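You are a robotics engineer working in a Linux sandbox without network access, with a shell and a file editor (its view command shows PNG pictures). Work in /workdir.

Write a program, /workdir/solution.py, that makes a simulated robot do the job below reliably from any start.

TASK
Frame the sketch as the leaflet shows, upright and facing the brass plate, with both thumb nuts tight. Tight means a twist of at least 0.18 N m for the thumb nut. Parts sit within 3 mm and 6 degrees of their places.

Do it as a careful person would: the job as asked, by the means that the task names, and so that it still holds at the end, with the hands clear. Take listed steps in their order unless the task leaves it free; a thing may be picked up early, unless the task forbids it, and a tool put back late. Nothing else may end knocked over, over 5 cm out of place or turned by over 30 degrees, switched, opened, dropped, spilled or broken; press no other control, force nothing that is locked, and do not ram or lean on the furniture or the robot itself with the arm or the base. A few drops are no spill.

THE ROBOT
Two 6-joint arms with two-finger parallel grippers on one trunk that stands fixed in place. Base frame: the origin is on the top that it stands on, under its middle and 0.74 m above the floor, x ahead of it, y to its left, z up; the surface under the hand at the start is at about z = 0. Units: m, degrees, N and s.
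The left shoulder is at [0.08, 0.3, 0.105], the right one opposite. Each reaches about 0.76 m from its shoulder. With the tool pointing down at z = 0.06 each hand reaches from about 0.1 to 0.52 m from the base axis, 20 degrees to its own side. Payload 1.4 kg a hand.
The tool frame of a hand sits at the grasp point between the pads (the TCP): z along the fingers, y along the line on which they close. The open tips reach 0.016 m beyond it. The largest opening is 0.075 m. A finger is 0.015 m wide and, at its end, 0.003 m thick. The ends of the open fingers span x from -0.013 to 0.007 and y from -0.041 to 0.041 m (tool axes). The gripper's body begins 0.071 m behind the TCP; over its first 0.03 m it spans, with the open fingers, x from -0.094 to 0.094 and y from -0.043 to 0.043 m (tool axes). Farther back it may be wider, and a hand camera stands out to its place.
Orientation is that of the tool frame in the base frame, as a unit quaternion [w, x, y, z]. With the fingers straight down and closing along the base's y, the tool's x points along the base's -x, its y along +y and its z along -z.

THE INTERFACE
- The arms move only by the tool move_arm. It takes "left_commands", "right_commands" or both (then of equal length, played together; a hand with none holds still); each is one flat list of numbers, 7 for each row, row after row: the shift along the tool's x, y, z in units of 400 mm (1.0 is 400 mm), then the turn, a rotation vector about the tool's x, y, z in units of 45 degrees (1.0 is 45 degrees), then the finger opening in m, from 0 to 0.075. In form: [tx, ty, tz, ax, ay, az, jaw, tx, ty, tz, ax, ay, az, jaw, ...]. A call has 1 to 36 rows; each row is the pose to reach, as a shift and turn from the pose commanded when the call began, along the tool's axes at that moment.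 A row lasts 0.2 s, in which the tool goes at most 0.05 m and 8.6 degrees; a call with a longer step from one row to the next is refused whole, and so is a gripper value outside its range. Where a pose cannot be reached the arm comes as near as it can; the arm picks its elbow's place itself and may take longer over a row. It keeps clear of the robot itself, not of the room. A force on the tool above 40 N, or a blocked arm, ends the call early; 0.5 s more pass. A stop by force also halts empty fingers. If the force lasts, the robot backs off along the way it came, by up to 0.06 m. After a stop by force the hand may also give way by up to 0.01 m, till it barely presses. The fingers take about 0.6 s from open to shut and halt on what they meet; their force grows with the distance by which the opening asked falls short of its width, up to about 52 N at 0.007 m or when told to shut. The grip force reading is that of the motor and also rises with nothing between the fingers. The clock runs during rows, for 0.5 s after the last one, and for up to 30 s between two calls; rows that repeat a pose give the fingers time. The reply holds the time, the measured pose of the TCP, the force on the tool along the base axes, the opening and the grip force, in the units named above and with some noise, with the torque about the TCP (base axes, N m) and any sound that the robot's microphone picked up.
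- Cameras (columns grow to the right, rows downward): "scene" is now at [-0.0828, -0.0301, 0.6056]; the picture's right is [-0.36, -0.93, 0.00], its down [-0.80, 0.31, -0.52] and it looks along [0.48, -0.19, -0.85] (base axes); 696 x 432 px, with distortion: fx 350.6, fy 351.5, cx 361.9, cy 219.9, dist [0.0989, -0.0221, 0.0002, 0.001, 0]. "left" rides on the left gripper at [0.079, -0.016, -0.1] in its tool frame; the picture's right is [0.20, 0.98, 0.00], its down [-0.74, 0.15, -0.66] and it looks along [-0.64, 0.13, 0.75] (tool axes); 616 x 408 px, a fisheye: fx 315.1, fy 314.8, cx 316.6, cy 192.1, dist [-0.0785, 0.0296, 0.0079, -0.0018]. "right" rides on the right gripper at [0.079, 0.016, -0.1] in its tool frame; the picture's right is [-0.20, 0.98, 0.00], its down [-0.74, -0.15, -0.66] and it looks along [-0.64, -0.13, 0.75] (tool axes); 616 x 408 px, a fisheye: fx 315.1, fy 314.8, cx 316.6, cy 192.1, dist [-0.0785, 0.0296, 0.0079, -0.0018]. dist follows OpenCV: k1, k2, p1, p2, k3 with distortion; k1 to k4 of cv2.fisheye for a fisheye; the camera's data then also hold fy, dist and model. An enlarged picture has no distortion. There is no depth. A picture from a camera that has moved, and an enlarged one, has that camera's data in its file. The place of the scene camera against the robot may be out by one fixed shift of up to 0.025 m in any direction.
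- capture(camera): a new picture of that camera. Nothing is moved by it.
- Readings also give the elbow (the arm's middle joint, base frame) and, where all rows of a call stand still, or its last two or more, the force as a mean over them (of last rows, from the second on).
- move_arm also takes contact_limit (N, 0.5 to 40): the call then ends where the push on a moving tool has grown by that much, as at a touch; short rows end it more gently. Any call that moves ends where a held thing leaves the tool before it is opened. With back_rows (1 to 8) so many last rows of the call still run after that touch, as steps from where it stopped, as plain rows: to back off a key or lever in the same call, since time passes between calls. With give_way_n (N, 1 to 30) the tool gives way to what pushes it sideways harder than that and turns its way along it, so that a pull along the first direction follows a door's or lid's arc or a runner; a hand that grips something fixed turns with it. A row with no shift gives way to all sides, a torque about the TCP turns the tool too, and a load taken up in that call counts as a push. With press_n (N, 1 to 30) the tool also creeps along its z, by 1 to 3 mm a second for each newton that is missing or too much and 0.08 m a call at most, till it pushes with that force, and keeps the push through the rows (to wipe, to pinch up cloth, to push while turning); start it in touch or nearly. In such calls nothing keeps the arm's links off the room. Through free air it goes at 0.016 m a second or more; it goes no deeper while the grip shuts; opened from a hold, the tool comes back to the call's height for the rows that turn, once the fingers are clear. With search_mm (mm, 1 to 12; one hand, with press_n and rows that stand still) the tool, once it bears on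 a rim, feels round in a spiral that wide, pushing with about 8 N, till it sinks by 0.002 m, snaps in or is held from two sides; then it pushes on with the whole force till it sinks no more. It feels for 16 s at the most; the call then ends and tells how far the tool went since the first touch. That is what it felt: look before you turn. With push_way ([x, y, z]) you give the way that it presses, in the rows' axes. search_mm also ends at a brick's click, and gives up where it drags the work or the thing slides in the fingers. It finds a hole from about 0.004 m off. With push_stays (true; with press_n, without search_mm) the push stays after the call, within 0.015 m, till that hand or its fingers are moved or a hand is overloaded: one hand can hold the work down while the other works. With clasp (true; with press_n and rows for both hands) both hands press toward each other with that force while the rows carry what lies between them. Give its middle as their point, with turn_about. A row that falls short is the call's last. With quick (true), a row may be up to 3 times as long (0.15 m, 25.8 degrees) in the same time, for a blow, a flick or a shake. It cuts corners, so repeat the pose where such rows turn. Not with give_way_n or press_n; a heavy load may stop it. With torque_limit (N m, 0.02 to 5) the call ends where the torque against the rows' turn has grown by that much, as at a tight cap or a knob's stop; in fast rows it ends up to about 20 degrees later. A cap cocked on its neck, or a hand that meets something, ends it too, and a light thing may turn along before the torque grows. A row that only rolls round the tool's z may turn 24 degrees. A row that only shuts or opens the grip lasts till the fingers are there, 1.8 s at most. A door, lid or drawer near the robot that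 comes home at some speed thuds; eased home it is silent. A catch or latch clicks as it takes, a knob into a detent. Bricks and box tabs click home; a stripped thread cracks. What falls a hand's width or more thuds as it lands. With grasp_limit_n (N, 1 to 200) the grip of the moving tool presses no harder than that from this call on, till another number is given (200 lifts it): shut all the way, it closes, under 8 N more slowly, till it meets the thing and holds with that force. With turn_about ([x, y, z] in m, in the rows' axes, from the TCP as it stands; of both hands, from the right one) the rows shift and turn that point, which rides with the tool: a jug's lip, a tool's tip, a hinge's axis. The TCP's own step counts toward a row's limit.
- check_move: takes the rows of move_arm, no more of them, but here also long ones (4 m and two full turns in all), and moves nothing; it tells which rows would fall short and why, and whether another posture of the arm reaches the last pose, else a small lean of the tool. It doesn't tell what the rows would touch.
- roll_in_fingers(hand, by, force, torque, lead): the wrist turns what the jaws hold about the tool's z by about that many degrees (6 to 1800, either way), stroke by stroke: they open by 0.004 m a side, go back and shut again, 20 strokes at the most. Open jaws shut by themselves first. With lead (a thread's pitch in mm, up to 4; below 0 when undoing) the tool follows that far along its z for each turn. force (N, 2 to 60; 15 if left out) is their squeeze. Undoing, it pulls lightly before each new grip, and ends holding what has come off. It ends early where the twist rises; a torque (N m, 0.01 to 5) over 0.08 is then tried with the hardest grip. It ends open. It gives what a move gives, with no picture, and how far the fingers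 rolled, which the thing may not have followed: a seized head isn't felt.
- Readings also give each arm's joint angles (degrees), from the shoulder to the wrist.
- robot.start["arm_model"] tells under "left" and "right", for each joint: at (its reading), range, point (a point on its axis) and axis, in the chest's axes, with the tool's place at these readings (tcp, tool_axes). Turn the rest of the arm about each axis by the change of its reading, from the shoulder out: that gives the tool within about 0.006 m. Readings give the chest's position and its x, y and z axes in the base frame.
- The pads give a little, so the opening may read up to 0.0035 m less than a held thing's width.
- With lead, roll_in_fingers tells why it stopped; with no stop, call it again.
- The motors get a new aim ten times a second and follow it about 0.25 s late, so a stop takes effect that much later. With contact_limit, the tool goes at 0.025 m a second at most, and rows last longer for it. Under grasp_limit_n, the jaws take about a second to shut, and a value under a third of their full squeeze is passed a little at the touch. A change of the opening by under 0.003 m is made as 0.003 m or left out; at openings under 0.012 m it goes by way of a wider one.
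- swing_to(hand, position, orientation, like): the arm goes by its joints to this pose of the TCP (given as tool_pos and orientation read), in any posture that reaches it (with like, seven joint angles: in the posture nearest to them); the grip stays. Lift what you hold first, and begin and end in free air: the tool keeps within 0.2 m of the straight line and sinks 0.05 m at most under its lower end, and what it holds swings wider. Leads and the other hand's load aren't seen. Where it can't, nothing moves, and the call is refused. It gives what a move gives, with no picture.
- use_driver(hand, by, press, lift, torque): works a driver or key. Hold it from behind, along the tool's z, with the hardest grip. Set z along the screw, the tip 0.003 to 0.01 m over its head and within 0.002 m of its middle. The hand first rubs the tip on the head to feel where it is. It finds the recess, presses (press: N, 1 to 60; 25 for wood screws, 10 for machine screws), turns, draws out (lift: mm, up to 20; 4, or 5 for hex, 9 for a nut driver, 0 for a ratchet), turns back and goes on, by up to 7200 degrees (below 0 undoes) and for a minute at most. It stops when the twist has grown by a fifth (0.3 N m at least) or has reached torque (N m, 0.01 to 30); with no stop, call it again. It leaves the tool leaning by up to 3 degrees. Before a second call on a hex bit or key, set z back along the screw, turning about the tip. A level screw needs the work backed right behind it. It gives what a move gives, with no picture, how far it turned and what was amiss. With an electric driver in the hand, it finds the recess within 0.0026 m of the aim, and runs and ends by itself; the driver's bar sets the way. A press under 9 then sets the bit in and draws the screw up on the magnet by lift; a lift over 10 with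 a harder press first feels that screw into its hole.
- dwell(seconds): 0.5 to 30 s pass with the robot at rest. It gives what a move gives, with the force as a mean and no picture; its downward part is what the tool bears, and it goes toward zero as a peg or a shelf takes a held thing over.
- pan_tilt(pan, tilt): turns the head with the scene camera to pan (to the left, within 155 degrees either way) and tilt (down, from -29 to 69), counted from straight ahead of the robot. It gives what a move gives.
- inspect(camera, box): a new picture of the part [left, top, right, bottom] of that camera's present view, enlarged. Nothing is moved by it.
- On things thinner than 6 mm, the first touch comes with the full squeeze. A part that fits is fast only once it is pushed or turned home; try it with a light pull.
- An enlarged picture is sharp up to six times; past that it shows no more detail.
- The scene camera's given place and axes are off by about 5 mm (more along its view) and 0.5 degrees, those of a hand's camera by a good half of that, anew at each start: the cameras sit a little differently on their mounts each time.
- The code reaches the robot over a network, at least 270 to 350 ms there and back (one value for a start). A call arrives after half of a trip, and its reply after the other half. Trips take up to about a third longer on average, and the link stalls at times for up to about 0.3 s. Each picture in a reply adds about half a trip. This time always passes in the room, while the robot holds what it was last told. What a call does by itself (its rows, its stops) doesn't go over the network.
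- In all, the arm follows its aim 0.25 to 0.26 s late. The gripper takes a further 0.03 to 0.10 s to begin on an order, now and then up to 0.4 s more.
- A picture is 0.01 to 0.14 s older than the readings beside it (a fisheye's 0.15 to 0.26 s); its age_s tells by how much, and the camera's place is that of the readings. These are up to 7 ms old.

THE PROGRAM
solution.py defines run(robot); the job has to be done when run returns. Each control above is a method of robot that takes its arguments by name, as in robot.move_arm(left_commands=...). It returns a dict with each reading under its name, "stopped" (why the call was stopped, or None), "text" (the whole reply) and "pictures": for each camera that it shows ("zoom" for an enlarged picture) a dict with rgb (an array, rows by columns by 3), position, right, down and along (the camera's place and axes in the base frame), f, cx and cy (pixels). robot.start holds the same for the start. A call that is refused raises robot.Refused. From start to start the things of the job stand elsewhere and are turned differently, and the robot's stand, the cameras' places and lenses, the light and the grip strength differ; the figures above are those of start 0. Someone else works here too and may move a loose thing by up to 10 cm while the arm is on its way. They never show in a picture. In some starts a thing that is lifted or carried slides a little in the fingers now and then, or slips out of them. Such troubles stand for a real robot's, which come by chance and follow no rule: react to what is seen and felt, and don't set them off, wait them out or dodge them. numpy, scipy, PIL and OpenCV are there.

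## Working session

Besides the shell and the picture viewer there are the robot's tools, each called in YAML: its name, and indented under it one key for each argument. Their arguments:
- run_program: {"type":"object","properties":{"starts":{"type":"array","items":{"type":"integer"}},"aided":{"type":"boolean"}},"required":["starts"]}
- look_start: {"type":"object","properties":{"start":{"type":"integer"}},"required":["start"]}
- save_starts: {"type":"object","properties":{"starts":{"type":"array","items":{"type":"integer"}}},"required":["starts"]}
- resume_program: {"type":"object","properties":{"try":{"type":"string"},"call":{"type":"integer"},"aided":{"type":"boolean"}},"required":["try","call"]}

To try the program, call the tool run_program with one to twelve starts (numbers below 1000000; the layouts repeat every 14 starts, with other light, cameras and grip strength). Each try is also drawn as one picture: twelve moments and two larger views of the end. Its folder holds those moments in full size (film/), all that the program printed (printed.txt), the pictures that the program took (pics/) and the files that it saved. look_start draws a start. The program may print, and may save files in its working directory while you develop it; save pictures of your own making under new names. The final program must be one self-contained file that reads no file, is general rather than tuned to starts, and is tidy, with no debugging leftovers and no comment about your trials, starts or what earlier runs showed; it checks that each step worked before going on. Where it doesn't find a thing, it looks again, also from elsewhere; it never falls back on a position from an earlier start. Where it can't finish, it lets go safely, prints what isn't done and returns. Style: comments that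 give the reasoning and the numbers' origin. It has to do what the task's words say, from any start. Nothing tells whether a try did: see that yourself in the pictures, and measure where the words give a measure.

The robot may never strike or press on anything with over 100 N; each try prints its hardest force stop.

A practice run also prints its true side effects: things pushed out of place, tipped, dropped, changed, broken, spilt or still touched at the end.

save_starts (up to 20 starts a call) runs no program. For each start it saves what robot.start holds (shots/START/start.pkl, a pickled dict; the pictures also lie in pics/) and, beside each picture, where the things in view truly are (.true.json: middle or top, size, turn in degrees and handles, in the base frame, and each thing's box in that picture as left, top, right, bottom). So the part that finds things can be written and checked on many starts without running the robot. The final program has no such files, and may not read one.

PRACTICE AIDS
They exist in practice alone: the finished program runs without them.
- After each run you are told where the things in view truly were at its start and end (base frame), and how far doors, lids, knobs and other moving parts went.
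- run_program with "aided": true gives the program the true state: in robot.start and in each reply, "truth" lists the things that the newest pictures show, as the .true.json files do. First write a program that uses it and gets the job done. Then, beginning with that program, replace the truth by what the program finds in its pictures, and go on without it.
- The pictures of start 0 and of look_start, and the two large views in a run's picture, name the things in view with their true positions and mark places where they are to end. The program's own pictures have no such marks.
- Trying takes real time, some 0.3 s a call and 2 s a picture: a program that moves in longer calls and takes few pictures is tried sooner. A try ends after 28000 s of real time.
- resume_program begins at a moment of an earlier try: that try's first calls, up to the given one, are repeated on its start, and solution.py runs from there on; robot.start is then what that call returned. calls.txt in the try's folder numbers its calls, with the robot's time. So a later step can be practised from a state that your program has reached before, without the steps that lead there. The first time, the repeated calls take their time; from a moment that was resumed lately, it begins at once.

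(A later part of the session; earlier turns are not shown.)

run_program:
  starts: [132,133,134,135,136,137,138,139,140,141,142]
  aided: true

```text
start 132: the program ran to its end; ended at 1585 s after 766 calls; force stops 0; side effects: none; picture: runs/056_start132/film.png
truly, at the start (base frame, m): frame base middle [0.202, -0.179, 0.073], turned -87.0 degrees; frame side middle [0.219, -0.386, 0.051], turned 120.0 degrees; frame side middle [0.282, -0.356, 0.051], turned -87.0 degrees; ball and cone sketch middle [0.37, -0.124, 0.053], turned -93.0 degrees; window mount middle [0.33, -0.122, 0.053], turned -93.0 degrees; acrylic pane middle [0.29, -0.12, 0.053], turned -93.0 degrees; top rail middle [0.231, 0.046, 0.007], turned -162.0 degrees; thumb nut middle [0.363, -0.361, 0.009], turned 43.0 degrees; thumb nut middle [0.096, -0.126, 0.009], turned -74.0 degrees; manikin chest middle [0.301, 0.26, 0.05], turned -90.0 degrees; manikin thigh middle [0.301, 0.375, 0.05], turned -90.0 degrees; framing leaflet middle [0.551, -0.222, 0.133], turned -97.0 degrees; manikin forearm middle [0.231, 0.297, 0.052], turned -90.0 degrees; manikin shin middle [0.238, 0.375, 0.05], turned -90.0 degrees; manikin forearm middle [0.231, 0.227, 0.052], turned -90.0 degrees; peg board middle [0.233, 0.3, 0.021], turned -90.0 degrees
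truly, at the end (base frame, m): frame base middle [0.179, -0.045, 0.073], turned -101.0 degrees; frame side middle [0.164, -0.119, 0.067], turned -102.0 degrees; frame side middle [0.194, 0.03, 0.067], turned 80.0 degrees; ball and cone sketch middle [0.19, -0.047, 0.068], turned -101.0 degrees; window mount middle [0.179, -0.045, 0.068], turned -101.0 degrees; acrylic pane middle [0.169, -0.042, 0.068], turned -101.0 degrees; top rail middle [0.179, -0.044, 0.125], turned -101.0 degrees; thumb nut middle [0.194, 0.033, 0.141], turned 106.0 degrees; thumb nut middle [0.164, -0.122, 0.141], turned -151.0 degrees; manikin chest middle [0.301, 0.26, 0.05], turned -90.0 degrees; manikin thigh middle [0.301, 0.375, 0.05], turned -90.0 degrees; manikin forearm middle [0.231, 0.297, 0.052], turned -90.0 degrees; manikin shin middle [0.238, 0.375, 0.05], turned -90.0 degrees; manikin forearm middle [0.231, 0.227, 0.052], turned -90.0 degrees; peg board middle [0.233, 0.3, 0.021], turned -90.0 degrees; manikin leaflet middle [0.519, 0.49, 0.133], turned -90.0 degrees

start 133: the program ran to its end; ended at 1776 s after 890 calls; force stops 0; side effects: none; picture: runs/056_start133/film.png
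truly, at the start (base frame, m): frame base middle [0.128, -0.119, 0.073], turned 2.0 degrees; frame side middle [0.241, -0.263, 0.051], turned 152.0 degrees; frame side middle [0.42, -0.328, 0.051], turned 4.0 degrees; ball and cone sketch middle [0.434, -0.106, 0.053], turned -108.0 degrees; window mount middle [0.396, -0.093, 0.053], turned -108.0 degrees; acrylic pane middle [0.358, -0.081, 0.053], turned -108.0 degrees; top rail middle [0.342, 0.107, 0.007], turned -41.0 degrees; thumb nut middle [0.27, -0.136, 0.009], turned -8.0 degrees; manikin chest middle [0.351, 0.31, 0.05], turned -90.0 degrees; manikin forearm middle [0.281, 0.277, 0.052], turned -90.0 degrees; manikin forearm middle [0.281, 0.347, 0.052], turned -90.0 degrees; manikin thigh middle [0.351, 0.425, 0.05], turned -90.0 degrees; peg board middle [0.283, 0.35, 0.021], turned -90.0 degrees; manikin shin middle [0.288, 0.425, 0.05], turned -90.0 degrees; manikin upper arm middle [0.213, 0.313, 0.033], turned -90.0 degrees; sheet rack middle [0.394, -0.093, 0.012], turned -108.0 degrees
truly, at the end (base frame, m): frame base middle [0.164, -0.049, 0.073], turned -96.0 degrees; frame side middle [0.156, -0.125, 0.067], turned -96.0 degrees; frame side middle [0.172, 0.026, 0.067], turned 85.0 degrees; ball and cone sketch middle [0.175, -0.049, 0.068], turned -96.0 degrees; window mount middle [0.164, -0.049, 0.068], turned -96.0 degrees; acrylic pane middle [0.153, -0.048, 0.068], turned -96.0 degrees; top rail middle [0.164, -0.049, 0.125], turned -96.0 degrees; thumb nut middle [0.172, 0.029, 0.141], turned -4.0 degrees; thumb nut middle [0.156, -0.128, 0.141], turned 122.0 degrees; manikin chest middle [0.351, 0.31, 0.05], turned -90.0 degrees; manikin forearm middle [0.281, 0.277, 0.052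], turned -90.0 degrees; manikin forearm middle [0.281, 0.347, 0.052], turned -90.0 degrees; manikin thigh middle [0.351, 0.425, 0.05], turned -90.0 degrees; peg board middle [0.283, 0.35, 0.021], turned -90.0 degrees; manikin shin middle [0.288, 0.425, 0.05], turned -90.0 degrees; manikin upper arm middle [0.213, 0.313, 0.033], turned -90.0 degrees

start 134: the program ran to its end; ended at 1507 s after 674 calls; force stops 0; side effects: none; picture: runs/056_start134/film.png
truly, at the start (base frame, m): frame base middle [0.174, -0.122, 0.073], turned -144.0 degrees; frame side middle [0.363, -0.299, 0.051], turned 34.0 degrees; frame side middle [0.424, -0.243, 0.051], turned 13.0 degrees; ball and cone sketch middle [0.411, -0.089, 0.053], turned -87.0 degrees; window mount middle [0.371, -0.091, 0.053], turned -87.0 degrees; acrylic pane middle [0.331, -0.094, 0.053], turned -87.0 degrees; top rail middle [0.264, 0.147, 0.007], turned -9.0 degrees; thumb nut middle [0.235, -0.301, 0.009], turned -58.0 degrees; thumb nut middle [0.292, -0.272, 0.009], turned 122.0 degrees; manikin chest middle [0.351, 0.41, 0.05], turned -90.0 degrees; manikin forearm middle [0.281, 0.377, 0.052], turned -90.0 degrees; manikin forearm middle [0.281, 0.447, 0.052], turned -90.0 degrees; framing leaflet middle [0.575, -0.176, 0.133], turned -87.0 degrees; peg board middle [0.283, 0.45, 0.021], turned -90.0 degrees; sheet rack middle [0.369, -0.092, 0.012], turned -87.0 degrees; manikin upper arm middle [0.213, 0.413, 0.033], turned -90.0 degrees
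truly, at the end (base frame, m): frame base middle [0.18, -0.033, 0.073], turned -139.0 degrees; frame side middle [0.123, -0.083, 0.067], turned -139.0 degrees; frame side middle [0.238, 0.017, 0.067], turned 40.0 degrees; ball and cone sketch middle [0.188, -0.041, 0.068], turned -139.0 degrees; window mount middle [0.181, -0.032, 0.068], turned -139.0 degrees; acrylic pane middle [0.174, -0.025, 0.068], turned -139.0 degrees; top rail middle [0.18, -0.033, 0.125], turned 41.0 degrees; thumb nut middle [0.121, -0.085, 0.141], turned -13.0 degrees; thumb nut middle [0.24, 0.019, 0.141], turned 134.0 degrees; manikin chest middle [0.351, 0.41, 0.05], turned -90.0 degrees; manikin forearm middle [0.281, 0.377, 0.052], turned -90.0 degrees; manikin forearm middle [0.281, 0.447, 0.052], turned -90.0 degrees; peg board middle [0.283, 0.45, 0.021], turned -90.0 degrees; manikin upper arm middle [0.213, 0.413, 0.033], turned -90.0 degrees; manikin thigh middle [0.351, 0.525, 0.05], turned -90.0 degrees; manikin shin middle [0.288, 0.525, 0.05], turned -90.0 degrees

start 135: the program ran to its end; ended at 1688 s after 760 calls; force stops 0; side effects: none; picture: runs/056_start135/film.png
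truly, at the start (base frame, m): frame base middle [0.098, -0.477, 0.073], turned -154.0 degrees; frame side middle [0.227, -0.316, 0.051], turned -16.0 degrees; frame side middle [0.405, -0.376, 0.051], turned 152.0 degrees; ball and cone sketch middle [0.431, -0.246, 0.053], turned -84.0 degrees; window mount middle [0.391, -0.25, 0.053], turned -84.0 degrees; acrylic pane middle [0.352, -0.254, 0.053], turned -84.0 degrees; top rail middle [0.263, -0.06, 0.007], turned 52.0 degrees; thumb nut middle [0.285, -0.249, 0.009], turned 156.0 degrees; thumb nut middle [0.284, -0.392, 0.009], turned 85.0 degrees; manikin thigh middle [0.351, 0.325, 0.05], turned -90.0 degrees; manikin chest middle [0.351, 0.21, 0.05], turned -90.0 degrees; sheet rack middle [0.389, -0.25, 0.012], turned -84.0 degrees; manikin shin middle [0.288, 0.325, 0.05], turned -90.0 degrees; manikin forearm middle [0.281, 0.247, 0.052], turned -90.0 degrees; peg board middle [0.283, 0.25, 0.021], turned -90.0 degrees; manikin forearm middle [0.281, 0.177, 0.052], turned -90.0 degrees
truly, at the end (base frame, m): frame base middle [0.259, -0.116, 0.073], turned -112.0 degrees; frame side middle [0.231, -0.186, 0.067], turned -113.0 degrees; frame side middle [0.288, -0.045, 0.067], turned 69.0 degrees; ball and cone sketch middle [0.269, -0.12, 0.068], turned -112.0 degrees; window mount middle [0.259, -0.116, 0.068], turned -112.0 degrees; acrylic pane middle [0.249, -0.112, 0.068], turned -112.0 degrees; top rail middle [0.259, -0.116, 0.125], turned 68.0 degrees; thumb nut middle [0.23, -0.189, 0.141], turned -160.0 degrees; thumb nut middle [0.288, -0.043, 0.141], turned 140.0 degrees; manikin thigh middle [0.351, 0.325, 0.05], turned -90.0 degrees; manikin chest middle [0.351, 0.21, 0.05],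 turned -90.0 degrees; manikin shin middle [0.288, 0.325, 0.05], turned -90.0 degrees; manikin forearm middle [0.281, 0.247, 0.052], turned -90.0 degrees; peg board middle [0.283, 0.25, 0.021], turned -90.0 degrees; manikin forearm middle [0.281, 0.177, 0.052], turned -90.0 degrees; manikin upper arm middle [0.213, 0.213, 0.033], turned -90.0 degrees

start 136: the program ran to its end; ended at 1659 s after 728 calls; force stops 0; side effects: none; picture: runs/056_start136/film.png
truly, at the start (base frame, m): frame base middle [0.159, -0.002, 0.073], turned -68.0 degrees; frame side middle [0.129, -0.394, 0.051], turned 55.0 degrees; frame side middle [0.179, -0.459, 0.051], turned -10.0 degrees; ball and cone sketch middle [0.403, -0.247, 0.053], turned -85.0 degrees; window mount middle [0.368, -0.25, 0.053], turned -85.0 degrees; acrylic pane middle [0.328, -0.253, 0.053], turned -85.0 degrees; top rail middle [0.292, -0.04, 0.007], turned -98.0 degrees; thumb nut middle [0.255, -0.284, 0.009], turned 93.0 degrees; thumb nut middle [0.278, -0.416, 0.009], turned 83.0 degrees; manikin chest middle [0.351, 0.26, 0.05], turned -90.0 degrees; manikin thigh middle [0.351, 0.375, 0.05], turned -90.0 degrees; sheet rack middle [0.366, -0.25, 0.012], turned -85.0 degrees; manikin forearm middle [0.281, 0.297, 0.052], turned -90.0 degrees; manikin forearm middle [0.281, 0.227, 0.052], turned -90.0 degrees; manikin shin middle [0.288, 0.375, 0.05], turned -90.0 degrees; peg board middle [0.283, 0.3, 0.021], turned -90.0 degrees
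truly, at the end (base frame, m): frame base middle [0.14, -0.032, 0.073], turned -85.0 degrees; frame side middle [0.147, -0.108, 0.067], turned -86.0 degrees; frame side middle [0.133, 0.043, 0.067], turned 96.0 degrees; ball and cone sketch middle [0.151, -0.031, 0.068], turned -85.0 degrees; window mount middle [0.14, -0.032, 0.068], turned -85.0 degrees; acrylic pane middle [0.13, -0.034, 0.068], turned -85.0 degrees; top rail middle [0.14, -0.032, 0.125], turned -85.0 degrees; thumb nut middle [0.148, -0.111, 0.141], turned 171.0 degrees; thumb nut middle [0.133, 0.046, 0.141], turned 177.0 degrees; manikin chest middle [0.351, 0.26, 0.05], turned -90.0 degrees; manikin thigh middle [0.351, 0.375, 0.05], turned -90.0 degrees; manikin forearm middle [0.281, 0.297, 0.052], turned -90.0 degrees; manikin shin middle [0.288, 0.375, 0.05], turned -90.0 degrees; manikin forearm middle [0.281, 0.227, 0.052], turned -90.0 degrees; peg board middle [0.283, 0.3, 0.021], turned -90.0 degrees; manikin upper arm middle [0.213, 0.263, 0.033], turned -90.0 degrees

start 137: the program ran to its end; ended at 1622 s after 809 calls; force stops 0; side effects: none; picture: runs/056_start137/film.png
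truly, at the start (base frame, m): frame base middle [0.376, -0.448, 0.073], turned -99.0 degrees; frame side middle [0.249, -0.407, 0.051], turned 87.0 degrees; frame side middle [0.171, -0.445, 0.051], turned 64.0 degrees; ball and cone sketch middle [0.415, -0.197, 0.053], turned -107.0 degrees; window mount middle [0.382, -0.186, 0.053], turned -107.0 degrees; acrylic pane middle [0.344, -0.175, 0.053], turned -107.0 degrees; top rail middle [0.131, -0.124, 0.007], turned 21.0 degrees; thumb nut middle [0.216, -0.243, 0.009], turned 114.0 degrees; thumb nut middle [0.27, -0.493, 0.009], turned 30.0 degrees; manikin thigh middle [0.351, 0.325, 0.05], turned -90.0 degrees; manikin chest middle [0.351, 0.21, 0.05], turned -90.0 degrees; manikin shin middle [0.288, 0.325, 0.05], turned -90.0 degrees; manikin forearm middle [0.281, 0.247, 0.052], turned -90.0 degrees; peg board middle [0.283, 0.25, 0.021], turned -90.0 degrees; manikin forearm middle [0.281, 0.177, 0.052], turned -90.0 degrees; manikin upper arm middle [0.213, 0.213, 0.033], turned -90.0 degrees
truly, at the end (base frame, m): frame base middle [0.252, -0.087, 0.073], turned -106.0 degrees; frame side middle [0.273, -0.014, 0.067], turned 75.0 degrees; frame side middle [0.231, -0.16, 0.067], turned -107.0 degrees; ball and cone sketch middle [0.263, -0.089, 0.068], turned -106.0 degrees; window mount middle [0.252, -0.087, 0.068], turned -106.0 degrees; acrylic pane middle [0.241, -0.084, 0.068], turned -106.0 degrees; top rail middle [0.251, -0.087, 0.125], turned 74.0 degrees; thumb nut middle [0.23, -0.163, 0.141], turned -177.0 degrees; thumb nut middle [0.274, -0.011, 0.141], turned 120.0 degrees; manikin thigh middle [0.351, 0.325, 0.05], turned -90.0 degrees; manikin chest middle [0.351, 0.21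, 0.05], turned -90.0 degrees; manikin shin middle [0.288, 0.325, 0.05], turned -90.0 degrees; manikin forearm middle [0.281, 0.247, 0.052], turned -90.0 degrees; peg board middle [0.283, 0.25, 0.021], turned -90.0 degrees; manikin forearm middle [0.281, 0.177, 0.052], turned -90.0 degrees; manikin upper arm middle [0.213, 0.213, 0.033], turned -90.0 degrees

start 138: the program ran to its end; ended at 247 s after 99 calls; force stops 0; side effects: none; picture: runs/056_start138/film.png
truly, at the start (base frame, m): frame base middle [0.201, -0.204, 0.073], turned -89.0 degrees; frame side middle [0.221, -0.051, 0.051], turned 113.0 degrees; frame side middle [0.108, -0.141, 0.051], turned -176.0 degrees; ball and cone sketch middle [0.377, -0.148, 0.053], turned -93.0 degrees; window mount middle [0.337, -0.147, 0.053], turned -93.0 degrees; acrylic pane middle [0.297, -0.145, 0.053], turned -93.0 degrees; top rail middle [0.168, 0.085, 0.007], turned 21.0 degrees; thumb nut middle [0.356, -0.273, 0.009], turned -49.0 degrees; thumb nut middle [0.26, -0.418, 0.009], turned 142.0 degrees; manikin chest middle [0.301, 0.26, 0.05], turned -90.0 degrees; manikin thigh middle [0.301, 0.375, 0.05], turned -90.0 degrees; manikin forearm middle [0.231, 0.297, 0.052], turned -90.0 degrees; manikin shin middle [0.238, 0.375, 0.05], turned -90.0 degrees; manikin forearm middle [0.231, 0.227, 0.052], turned -90.0 degrees; sheet rack middle [0.335, -0.147, 0.012], turned -93.0 degrees; peg board middle [0.233, 0.3, 0.021], turned -90.0 degrees
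truly, at the end (base frame, m): frame base middle [0.201, -0.204, 0.073], turned -89.0 degrees; frame side middle [0.216, -0.266, 0.032], turned -93.0 degrees; frame side middle [0.108, -0.141, 0.051], turned -176.0 degrees; ball and cone sketch middle [0.377, -0.148, 0.053], turned -93.0 degrees; window mount middle [0.337, -0.147, 0.053], turned -93.0 degrees; acrylic pane middle [0.297, -0.145, 0.053], turned -93.0 degrees; top rail middle [0.168, 0.085, 0.007], turned 21.0 degrees; thumb nut middle [0.356, -0.273, 0.009], turned -49.0 degrees; thumb nut middle [0.26, -0.418, 0.009], turned 142.0 degrees; manikin chest middle [0.301, 0.26, 0.05], turned -90.0 degrees; manikin thigh middle [0.301, 0.375, 0.05], turned -90.0 degrees; manikin forearm middle [0.231, 0.297, 0.052], turned -90.0 degrees; manikin shin middle [0.238, 0.375, 0.05], turned -90.0 degrees; manikin forearm middle [0.231, 0.227, 0.052], turned -90.0 degrees; peg board middle [0.233, 0.3, 0.021], turned -90.0 degrees; manikin leaflet middle [0.519, 0.49, 0.133], turned -90.0 degrees

start 139: the program ran to its end; ended at 1437 s after 648 calls; force stops 0; side effects: none; picture: runs/056_start139/film.png
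truly, at the start (base frame, m): frame base middle [0.19, -0.1, 0.073], turned -99.0 degrees; frame side middle [0.329, -0.316, 0.051], turned -21.0 degrees; frame side middle [0.389, -0.367, 0.051], turned -34.0 degrees; ball and cone sketch middle [0.384, -0.115, 0.053], turned -73.0 degrees; window mount middle [0.346, -0.126, 0.053], turned -73.0 degrees; acrylic pane middle [0.308, -0.138, 0.053], turned -73.0 degrees; top rail middle [0.247, 0.132, 0.007], turned 163.0 degrees; thumb nut middle [0.1, -0.073, 0.009], turned 51.0 degrees; thumb nut middle [0.281, -0.276, 0.009], turned 174.0 degrees; manikin chest middle [0.301, 0.36, 0.05], turned -90.0 degrees; framing leaflet middle [0.552, -0.213, 0.133], turned -88.0 degrees; manikin forearm middle [0.231, 0.327, 0.052], turned -90.0 degrees; manikin forearm middle [0.231, 0.397, 0.052], turned -90.0 degrees; sheet rack middle [0.344, -0.127, 0.012], turned -73.0 degrees; manikin thigh middle [0.301, 0.475, 0.05], turned -90.0 degrees; peg board middle [0.233, 0.4, 0.021], turned -90.0 degrees
truly, at the end (base frame, m): frame base middle [0.201, -0.043, 0.073], turned -97.0 degrees; frame side middle [0.211, 0.033, 0.067], turned 83.0 degrees; frame side middle [0.192, -0.118, 0.067], turned -98.0 degrees; ball and cone sketch middle [0.213, -0.044, 0.068], turned -97.0 degrees; window mount middle [0.201, -0.042, 0.068], turned -97.0 degrees; acrylic pane middle [0.191, -0.041, 0.068], turned -97.0 degrees; top rail middle [0.202, -0.043, 0.125], turned -97.0 degrees; thumb nut middle [0.192, -0.121, 0.141], turned 16.0 degrees; thumb nut middle [0.211, 0.036, 0.141], turned -113.0 degrees; manikin chest middle [0.301, 0.36, 0.05], turned -90.0 degrees; manikin forearm middle [0.231, 0.327, 0.052],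 turned -90.0 degrees; manikin forearm middle [0.231, 0.397, 0.052], turned -90.0 degrees; manikin thigh middle [0.301, 0.475, 0.05], turned -90.0 degrees; peg board middle [0.233, 0.4, 0.021], turned -90.0 degrees; sheet rack middle [0.344, -0.127, 0.012], turned -73.0 degrees; manikin shin middle [0.238, 0.475, 0.05], turned -90.0 degrees

start 140: the program ran to its end; ended at 1685 s after 829 calls; force stops 0; side effects: none; picture: runs/056_start140/film.png
truly, at the start (base frame, m): frame base middle [0.248, -0.14, 0.073], turned -89.0 degrees; frame side middle [0.163, -0.452, 0.051], turned -73.0 degrees; frame side middle [0.151, -0.144, 0.018], turned 126.0 degrees; ball and cone sketch middle [0.419, -0.072, 0.053], turned -84.0 degrees; window mount middle [0.379, -0.076, 0.053], turned -84.0 degrees; acrylic pane middle [0.34, -0.08, 0.053], turned -84.0 degrees; top rail middle [0.186, 0.103, 0.007], turned -9.0 degrees; thumb nut middle [0.113, -0.113, 0.009], turned -145.0 degrees; thumb nut middle [0.361, -0.305, 0.009], turned 15.0 degrees; manikin chest middle [0.351, 0.31, 0.05], turned -90.0 degrees; manikin forearm middle [0.281, 0.277, 0.052], turned -90.0 degrees; manikin forearm middle [0.281, 0.347, 0.052], turned -90.0 degrees; manikin thigh middle [0.351, 0.425, 0.05], turned -90.0 degrees; peg board middle [0.283, 0.35, 0.021], turned -90.0 degrees; manikin shin middle [0.288, 0.425, 0.05], turned -90.0 degrees; manikin upper arm middle [0.213, 0.313, 0.033], turned -90.0 degrees
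truly, at the end (base frame, m): frame base middle [0.195, -0.087, 0.073], turned -107.0 degrees; frame side middle [0.217, -0.014, 0.067], turned 73.0 degrees; frame side middle [0.173, -0.159, 0.067], turned -106.0 degrees; ball and cone sketch middle [0.206, -0.09, 0.068], turned -107.0 degrees; window mount middle [0.195, -0.087, 0.068], turned -107.0 degrees; acrylic pane middle [0.184, -0.084, 0.068], turned -107.0 degrees; top rail middle [0.195, -0.086, 0.125], turned 73.0 degrees; thumb nut middle [0.172, -0.162, 0.141], turned 127.0 degrees; thumb nut middle [0.219, -0.011, 0.141], turned 52.0 degrees; manikin chest middle [0.351, 0.31, 0.05], turned -90.0 degrees; manikin forearm middle [0.281, 0.277, 0.052], turned -90.0 degrees; manikin forearm middle [0.281, 0.347, 0.052], turned -90.0 degrees; manikin thigh middle [0.351, 0.425, 0.05], turned -90.0 degrees; peg board middle [0.283, 0.35, 0.021], turned -90.0 degrees; manikin shin middle [0.288, 0.425, 0.05], turned -90.0 degrees; manikin upper arm middle [0.213, 0.313, 0.033], turned -90.0 degrees

start 141: the program ran to its end; ended at 1519 s after 765 calls; force stops 0; side effects: none; picture: runs/056_start141/film.png
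truly, at the start (base frame, m): frame base middle [0.252, -0.126, 0.073], turned -91.0 degrees; frame side middle [0.225, -0.462, 0.051], turned -70.0 degrees; frame side middle [0.159, -0.19, 0.051], turned 119.0 degrees; ball and cone sketch middle [0.41, -0.13, 0.053], turned -90.0 degrees; window mount middle [0.37, -0.13, 0.053], turned -90.0 degrees; acrylic pane middle [0.33, -0.13, 0.053], turned -90.0 degrees; top rail middle [0.246, 0.094, 0.007], turned 103.0 degrees; thumb nut middle [0.428, -0.281, 0.009], turned -163.0 degrees; thumb nut middle [0.285, -0.401, 0.009], turned -113.0 degrees; manikin chest middle [0.351, 0.31, 0.05], turned -90.0 degrees; manikin forearm middle [0.281, 0.277, 0.052], turned -90.0 degrees; manikin forearm middle [0.281, 0.347, 0.052], turned -90.0 degrees; sheet rack middle [0.368, -0.13, 0.012], turned -90.0 degrees; manikin thigh middle [0.351, 0.425, 0.05], turned -90.0 degrees; peg board middle [0.283, 0.35, 0.021], turned -90.0 degrees; manikin shin middle [0.288, 0.425, 0.05], turned -90.0 degrees
truly, at the end (base frame, m): frame base middle [0.251, -0.125, 0.073], turned -91.0 degrees; frame side middle [0.253, -0.049, 0.067], turned 90.0 degrees; frame side middle [0.249, -0.201, 0.067], turned -92.0 degrees; ball and cone sketch middle [0.262, -0.125, 0.068], turned -91.0 degrees; window mount middle [0.251, -0.125, 0.068], turned -91.0 degrees; acrylic pane middle [0.24, -0.125, 0.068], turned -91.0 degrees; top rail middle [0.251, -0.126, 0.125], turned 88.0 degrees; thumb nut middle [0.249, -0.204, 0.141], turned -118.0 degrees; thumb nut middle [0.253, -0.046, 0.141], turned -41.0 degrees; manikin chest middle [0.351, 0.31, 0.05], turned -90.0 degrees; manikin forearm middle [0.281, 0.277, 0.052], turned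 -90.0 degrees; manikin forearm middle [0.281, 0.347, 0.052], turned -90.0 degrees; manikin thigh middle [0.351, 0.425, 0.05], turned -90.0 degrees; peg board middle [0.283, 0.35, 0.021], turned -90.0 degrees; manikin shin middle [0.288, 0.425, 0.05], turned -90.0 degrees; manikin upper arm middle [0.213, 0.313, 0.033], turned -90.0 degrees

start 142: the program ran to its end; ended at 411 s after 244 calls; force stops 1, the hardest at 41 N; side effects: none; picture: runs/056_start142/film.png
truly, at the start (base frame, m): frame base middle [0.167, -0.143, 0.073], turned 97.0 degrees; frame side middle [0.201, -0.331, 0.051], turned 18.0 degrees; frame side middle [0.37, -0.305, 0.051], turned -101.0 degrees; ball and cone sketch middle [0.412, -0.08, 0.053], turned -99.0 degrees; window mount middle [0.372, -0.074, 0.053], turned -99.0 degrees; acrylic pane middle [0.333, -0.068, 0.053], turned -99.0 degrees; top rail middle [0.291, 0.148, 0.007], turned -23.0 degrees; thumb nut middle [0.332, -0.226, 0.009], turned 137.0 degrees; thumb nut middle [0.19, 0.019, 0.009], turned 31.0 degrees; manikin chest middle [0.351, 0.41, 0.05], turned -90.0 degrees; manikin forearm middle [0.281, 0.377, 0.052], turned -90.0 degrees; manikin forearm middle [0.281, 0.447, 0.052], turned -90.0 degrees; peg board middle [0.283, 0.45, 0.021], turned -90.0 degrees; manikin upper arm middle [0.213, 0.413, 0.033], turned -90.0 degrees; manikin thigh middle [0.351, 0.525, 0.05], turned -90.0 degrees; sheet rack middle [0.37, -0.074, 0.012], turned -99.0 degrees
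truly, at the end (base frame, m): frame base middle [0.271, -0.343, 0.073], turned 82.0 degrees; frame side middle [0.201, -0.331, 0.051], turned 18.0 degrees; frame side middle [0.382, -0.375, 0.012], turned -175.0 degrees; ball and cone sketch middle [0.446, -0.076, 0.053], turned -81.0 degrees; window mount middle [0.406, -0.083, 0.053], turned -81.0 degrees; acrylic pane middle [0.367, -0.089, 0.053], turned -81.0 degrees; top rail middle [0.291, 0.148, 0.007], turned -23.0 degrees; thumb nut middle [0.338, -0.294, 0.009], turned 61.0 degrees; thumb nut middle [0.171, 0.054, 0.009], turned 58.0 degrees; manikin chest middle [0.351, 0.41, 0.05], turned -90.0 degrees; manikin forearm middle [0.281, 0.377, 0.052], turned -90.0 degrees; manikin forearm middle [0.281, 0.447, 0.052], turned -90.0 degrees; peg board middle [0.283, 0.45, 0.021], turned -90.0 degrees; manikin upper arm middle [0.213, 0.413, 0.033], turned -90.0 degrees; manikin thigh middle [0.351, 0.525, 0.05], turned -90.0 degrees; manikin shin middle [0.288, 0.525, 0.05], turned -90.0 degrees
```

```bash
cd /workdir; dev/sm 056 150 8 | grep -v "TROUBLE stopped"; dev/tw2 056
```

```text
== 056_start132: 23 76 156 218 251 289 320 347 408 565 621  [766 914s] RSS
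      1 [765 913s] DONE
== 056_start133: 23 47 148 238 274 317 351 389 501 634 762  [890 983s] RSS
      1 [889 982s] DONE
== 056_start134: 22 45 95 145 179 216 248 278 349 491 548  [674 873s] RSS
      1 [673 872s] DONE
== 056_start135: 24 91 162 250 281 311 343 418 459 601 627  [760 993s] RSS
      1 [63 218s] move_arm | stopped in row 14 (right hand): the held thing left the tool; the comm [0.038, -0.5059, 0.1534] | right joints allow a turn about
      1 [362 565s] move_arm | stopped in row 8 (right hand): the held thing left the tool; the comma [0.2123, -0.0807, 0.1644] | right joints allow a turn abo
      1 [759 992s] DONE
== 056_start136: 25 44 107 185 216 247 282 319 389 537 592  [728 956s] RSS
      1 [727 955s] DONE
== 056_start137: 26 126 237 297 336 368 398 439 512 639 682  [809 934s] RSS
      1 [808 933s] DONE
== 056_start138: 23     log('STEP',name); j.attempt(*st); j.done=i+1; checkpoint(j,'s%d'%j.done)  [99 298s] RSS 
      1 [39 156s] move_arm | stopped in row 36 (right hand): the held thing left the tool; the comm [0.2978, -0.3126, 0.1748] | right joints allow a turn abou
      1 [98 298s] CRASH Traceback (most recent call last):
== 056_start139: 22 46 92 142 174 210 243 281 347 488 522  [648 838s] RSS
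      1 [647 838s] DONE
== 056_start140: 24 61 156 213 250 281 321 434 475 623 662  [829 980s] RSS
      1 [804 959s] TROUBLE the thumb nut doesn't get tight
      1 [827 978s] DONE
== 056_start141: 26 32 138 247 294 328 364 449 487 616 638  [765 898s] RSS
      1 [381 495s] TROUBLE the top rail isn't where it was
      1 [764 897s] DONE
== 056_start142: 24  [244 504s] RSS
      1 [54 175s] move_arm | None [0.1223, 0.0639, 0.0287] | right hand out of reach, approached as far as the arm can: row 10 (row 10: the arm would meet the
      1 [54 175s] TROUBLE the arm fell short
      1 [83 247s] move_arm | stopped in row 17 (right hand): the force on the tool passed its limit [0.1103, -0.092, 0.1526] | right joints allow a turn about
      6 [107 293s] TROUBLE the base isn't in the fingers as it was
      1 [227 478s] UNFINISHED too many setbacks
      1 [238 499s] move_arm | stopped in row 18 (right hand): the held thing left the tool; the comm [0.2886, -0.3316, 0.225] | right joints allow a turn abou
056_start132 0.13,0.28,0.4 (15.1) t6.0| 0.17,0.32,0.52 (14.8) t5.83| 
056_start133 0.17,0.3,0.49 (13.0) t5.96| 0.16,0.19,0.44 (17.7) t5.67| 
056_start134 0.11,0.24,0.38 (17.6) t5.83| 0.13,0.3,0.43 (16.4) t5.67| 
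056_start135 0.21,0.25,0.45 (16.9) t5.83| 0.1,0.2,0.36 (17.2) t5.78| 
056_start136 0.01,0.22,0.43 (15.0) t6.04| 0.18,0.13,0.37 (9.2) t5.78| 
056_start137 0.09,0.31,0.47 (16.2) t5.67| 0.08,0.2,0.5 (14.9) t5.67| 
056_start138 
056_start139 0.09,0.2,0.34 (17.3) t5.83| 0.08,0.1,0.36 (8.7) t5.67| 
056_start140 0.11,0.23,0.4 (15.3) t5.83| 0.1,0.01,0.19 (9.8) t5.83| 0.12,0.27,0.41 (14.2) t6.03| 
056_start141 0.21,0.31,0.46 (16.2) t5.67| 0.07,0.31,0.46 (17.0) t5.67| 
056_start142 
```

```bash
cd /workdir; ls; ls src dev; wc -l src/*; tail -40 runs/056_start138/log.txt
```

```text
dev
pics
runs
shots
solution.py
src
start0
dev:
__pycache__
b1.py
b2.py
build.py
cand.py
ctl.py
d1.py
d2.py
dbg.py
dry.py
dryall
ed.py
f
f1.py
f2.py
f3.py
f4.py
f5.py
f6.py
final.py
geo.py
harness.py
k1.py
k2.py
k3.py
l
layouts.pkl
lint.py
ll
m1.py
m2.py
m3.py
m4.py
main.py
main_old.py
map.py
mem.py
n1.py
n2.py
n3.py
n3own.py
n4.py
n5.py
n6.py
n7.py
plan.py
plan2.py
plan3.py
plan4.py
resid.py
rob.py
s1.py
s2.py
s3.py
s4.py
sm
solution_047.py
src_bak_ctx
src_bak_ctx2
t1.py
t10.py
t11.py
t12.py
t2.py
t3.py
t4.py
t5.py
t6.py
t7.py
t8.py
t9.py
trk.py
tw.py
tw2
v
viz.py
wrap.py

src:
00_head.py
10_geometry.py
20_shapes.py
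30_belief.py
40_pictures.py
50_arm.py
60_scene.py
70_plans.py
80_handling.py
90_job.py
    18 src/00_head.py
   147 src/10_geometry.py
   192 src/20_shapes.py
   169 src/30_belief.py
   290 src/40_pictures.py
   242 src/50_arm.py
   224 src/60_scene.py
   324 src/70_plans.py
   344 src/80_handling.py
   366 src/90_job.py
  2316 total
[77 235s]    see scene rack True n178 q0.84 s0 c0.37 [-0. -0.  0.] [ 0.  0. -0.]
[77 235s]    see scene top rail True n122 q0.70 s0 c1.00 [-0.  0. -0.] [-0.  0. -0.]
[78 236s]    see right base True n393 q0.78 s1 c0.65 [ 0.4  0.  -0.4] [-0.1  0.  -0.2]
[78 236s]    see right rack True n272 q0.85 s0 c0.89 [0.2 0.1 0.1] [-0. -0. -0.]
[80 238s]    see right base True n391 q0.71 s3 c0.55 [-1.   0.   0.4] [0.1 0.1 0.2]
[80 238s]    see right rack True n243 q0.91 s0 c0.90 [-0.1 -0.1 -0.1] [-0.  0.  0.]
[82 240s]    WIDER right base ['q0.70 n355', 'q0.71 n355']
[82 240s]    see right base True n355 q0.71 s0 c0.45 [-0.6 -0.5  0.8] [-0.1  0.3 -0. ]
[82 240s]    see right rack True n310 q0.81 s0 c0.86 [-0.1  0.   0.1] [ 0. -0.  0.]
[84 243s]    see right base True n215 q0.75 s0 c0.92 [-0.2  0.3  0.2] [0.1 0.  0. ]
[84 243s]    see right rack True n267 q0.85 s1 c0.26 [0.1 0.2 0.4] [ 0.1  0.  -0. ]
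[86 244s]    WIDER scene base ['q0.66 n95', 'q0.71 n95']
[86 244s]    see scene base True n95 q0.71 s0 c0.31 [ 0.4 -0.9 -0.1] [ 0.1 -0.1 -0. ]
[86 245s]    see scene rack True n51 q0.86 s0 c0.66 [-0. -0. -0.] [-0. -0.  0.]
[86 245s]    see scene top rail True n122 q0.71 s0 c1.00 [-0.  0. -0.] [-0.  0. -0.]
[87 246s]    see right rack True n116 q0.82 s1 c1.00 [-0.   0.5  0.5] [ 0.1  0.1 -0. ]
[87 246s]    see right top rail True n211 q0.70 s2 c1.00 [-0.1 -0.4 -0.7] [-0.1  0.   0. ]
[88 253s]   confirm scene side False [ 212. -272.    0.] [  0.   0. 135.] rests 1 e12/q0.42/s4/c0.96 e10/q0.41/s5/c0.96 e-33/q0.36/s7/c1.00 e-39/q0.35/s7/c1.00
[89 260s]   confirm scene side False [ 212. -272.    0.] [  0.   0. 135.] rests 1 e26/q0.43/s4/c0.96 e22/q0.43/s5/c0.96 e-18/q0.38/s7/c0.98 e-45/q0.35/s7/c1.00
[91 273s]   confirm right side False [ 212. -272.    0.] [  0.   0. 135.] rests 1 e-177/q0.28/s2/c0.87 e-231/q0.26/s10/c0.80 e-247/q0.25/s10/c0.76 e-254/q0.24/s3/c0.69
[92 279s]   confirm scene side False [ 240. -292.    0.] [0. 0. 0.] rests 1 e-67/q0.32/s28/c0.85 e-70/q0.30/s12/c0.83 e-76/q0.29/s24/c0.74 e-86/q0.27/s14/c0.80
[94 288s]   confirm right side False [ 240. -292.    0.] [0. 0. 0.] rests 1 e-201/q0.31/s20/c1.00 e-262/q0.27/s18/c1.00 e-264/q0.27/s25/c1.00 e-305/q0.25/s24/c1.00
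[95 292s]   confirm scene side False [ 476. -248.    0.] [ 0.  0. 84.] rests 3 e130/q0.54/s1/c0.78 e126/q0.46/s5/c0.82 e121/q0.53/s4/c0.72 e107/q0.52/s3/c0.79
[97 296s]   confirm right side False [ 476. -248.    0.] [ 0.  0. 84.] rests 3 e761/q0.77/s13/c0.33 e754/q0.75/s13/c0.40 e525/q0.51/s5/c0.47 e507/q0.50/s5/c0.55
[98 297s]   confirm scene side False [ 224. -264.    0.] [  0.   0. 126.] rests 3 e61/q0.51/s33/c1.00 e30/q0.45/s36/c1.00 e-3/q0.40/s23/c1.00 e-46/q0.33/s14/c1.00
[98 298s] CRASH Traceback (most recent call last):
  File "/workdir/dev/harness.py", line 84, in drive
    log('STEP',name); j.attempt(*st); j.done=i+1; checkpoint(j,'s%d'%j.done)
                      ~~~~~~~~~^^^^^
  File "/workdir/dev/main.py", line 2281, in attempt
    return step(*arguments)
  File "/workdir/dev/main.py", line 2094, in place_base
    site, blockers = plan_site(self)
                     ~~~~~~~~~^^^^^^
  File "/workdir/dev/main.py", line 1583, in plan_site
    blocked = np.array([in_the_way(room, sites)[part] for part in movable]).T
                        ~~~~~~~~~~~~~~~~~~~~~~~^^^^^^
KeyError: <main.Part object at 0x7fe37f1b2190>

[99 298s] RSS 256
```

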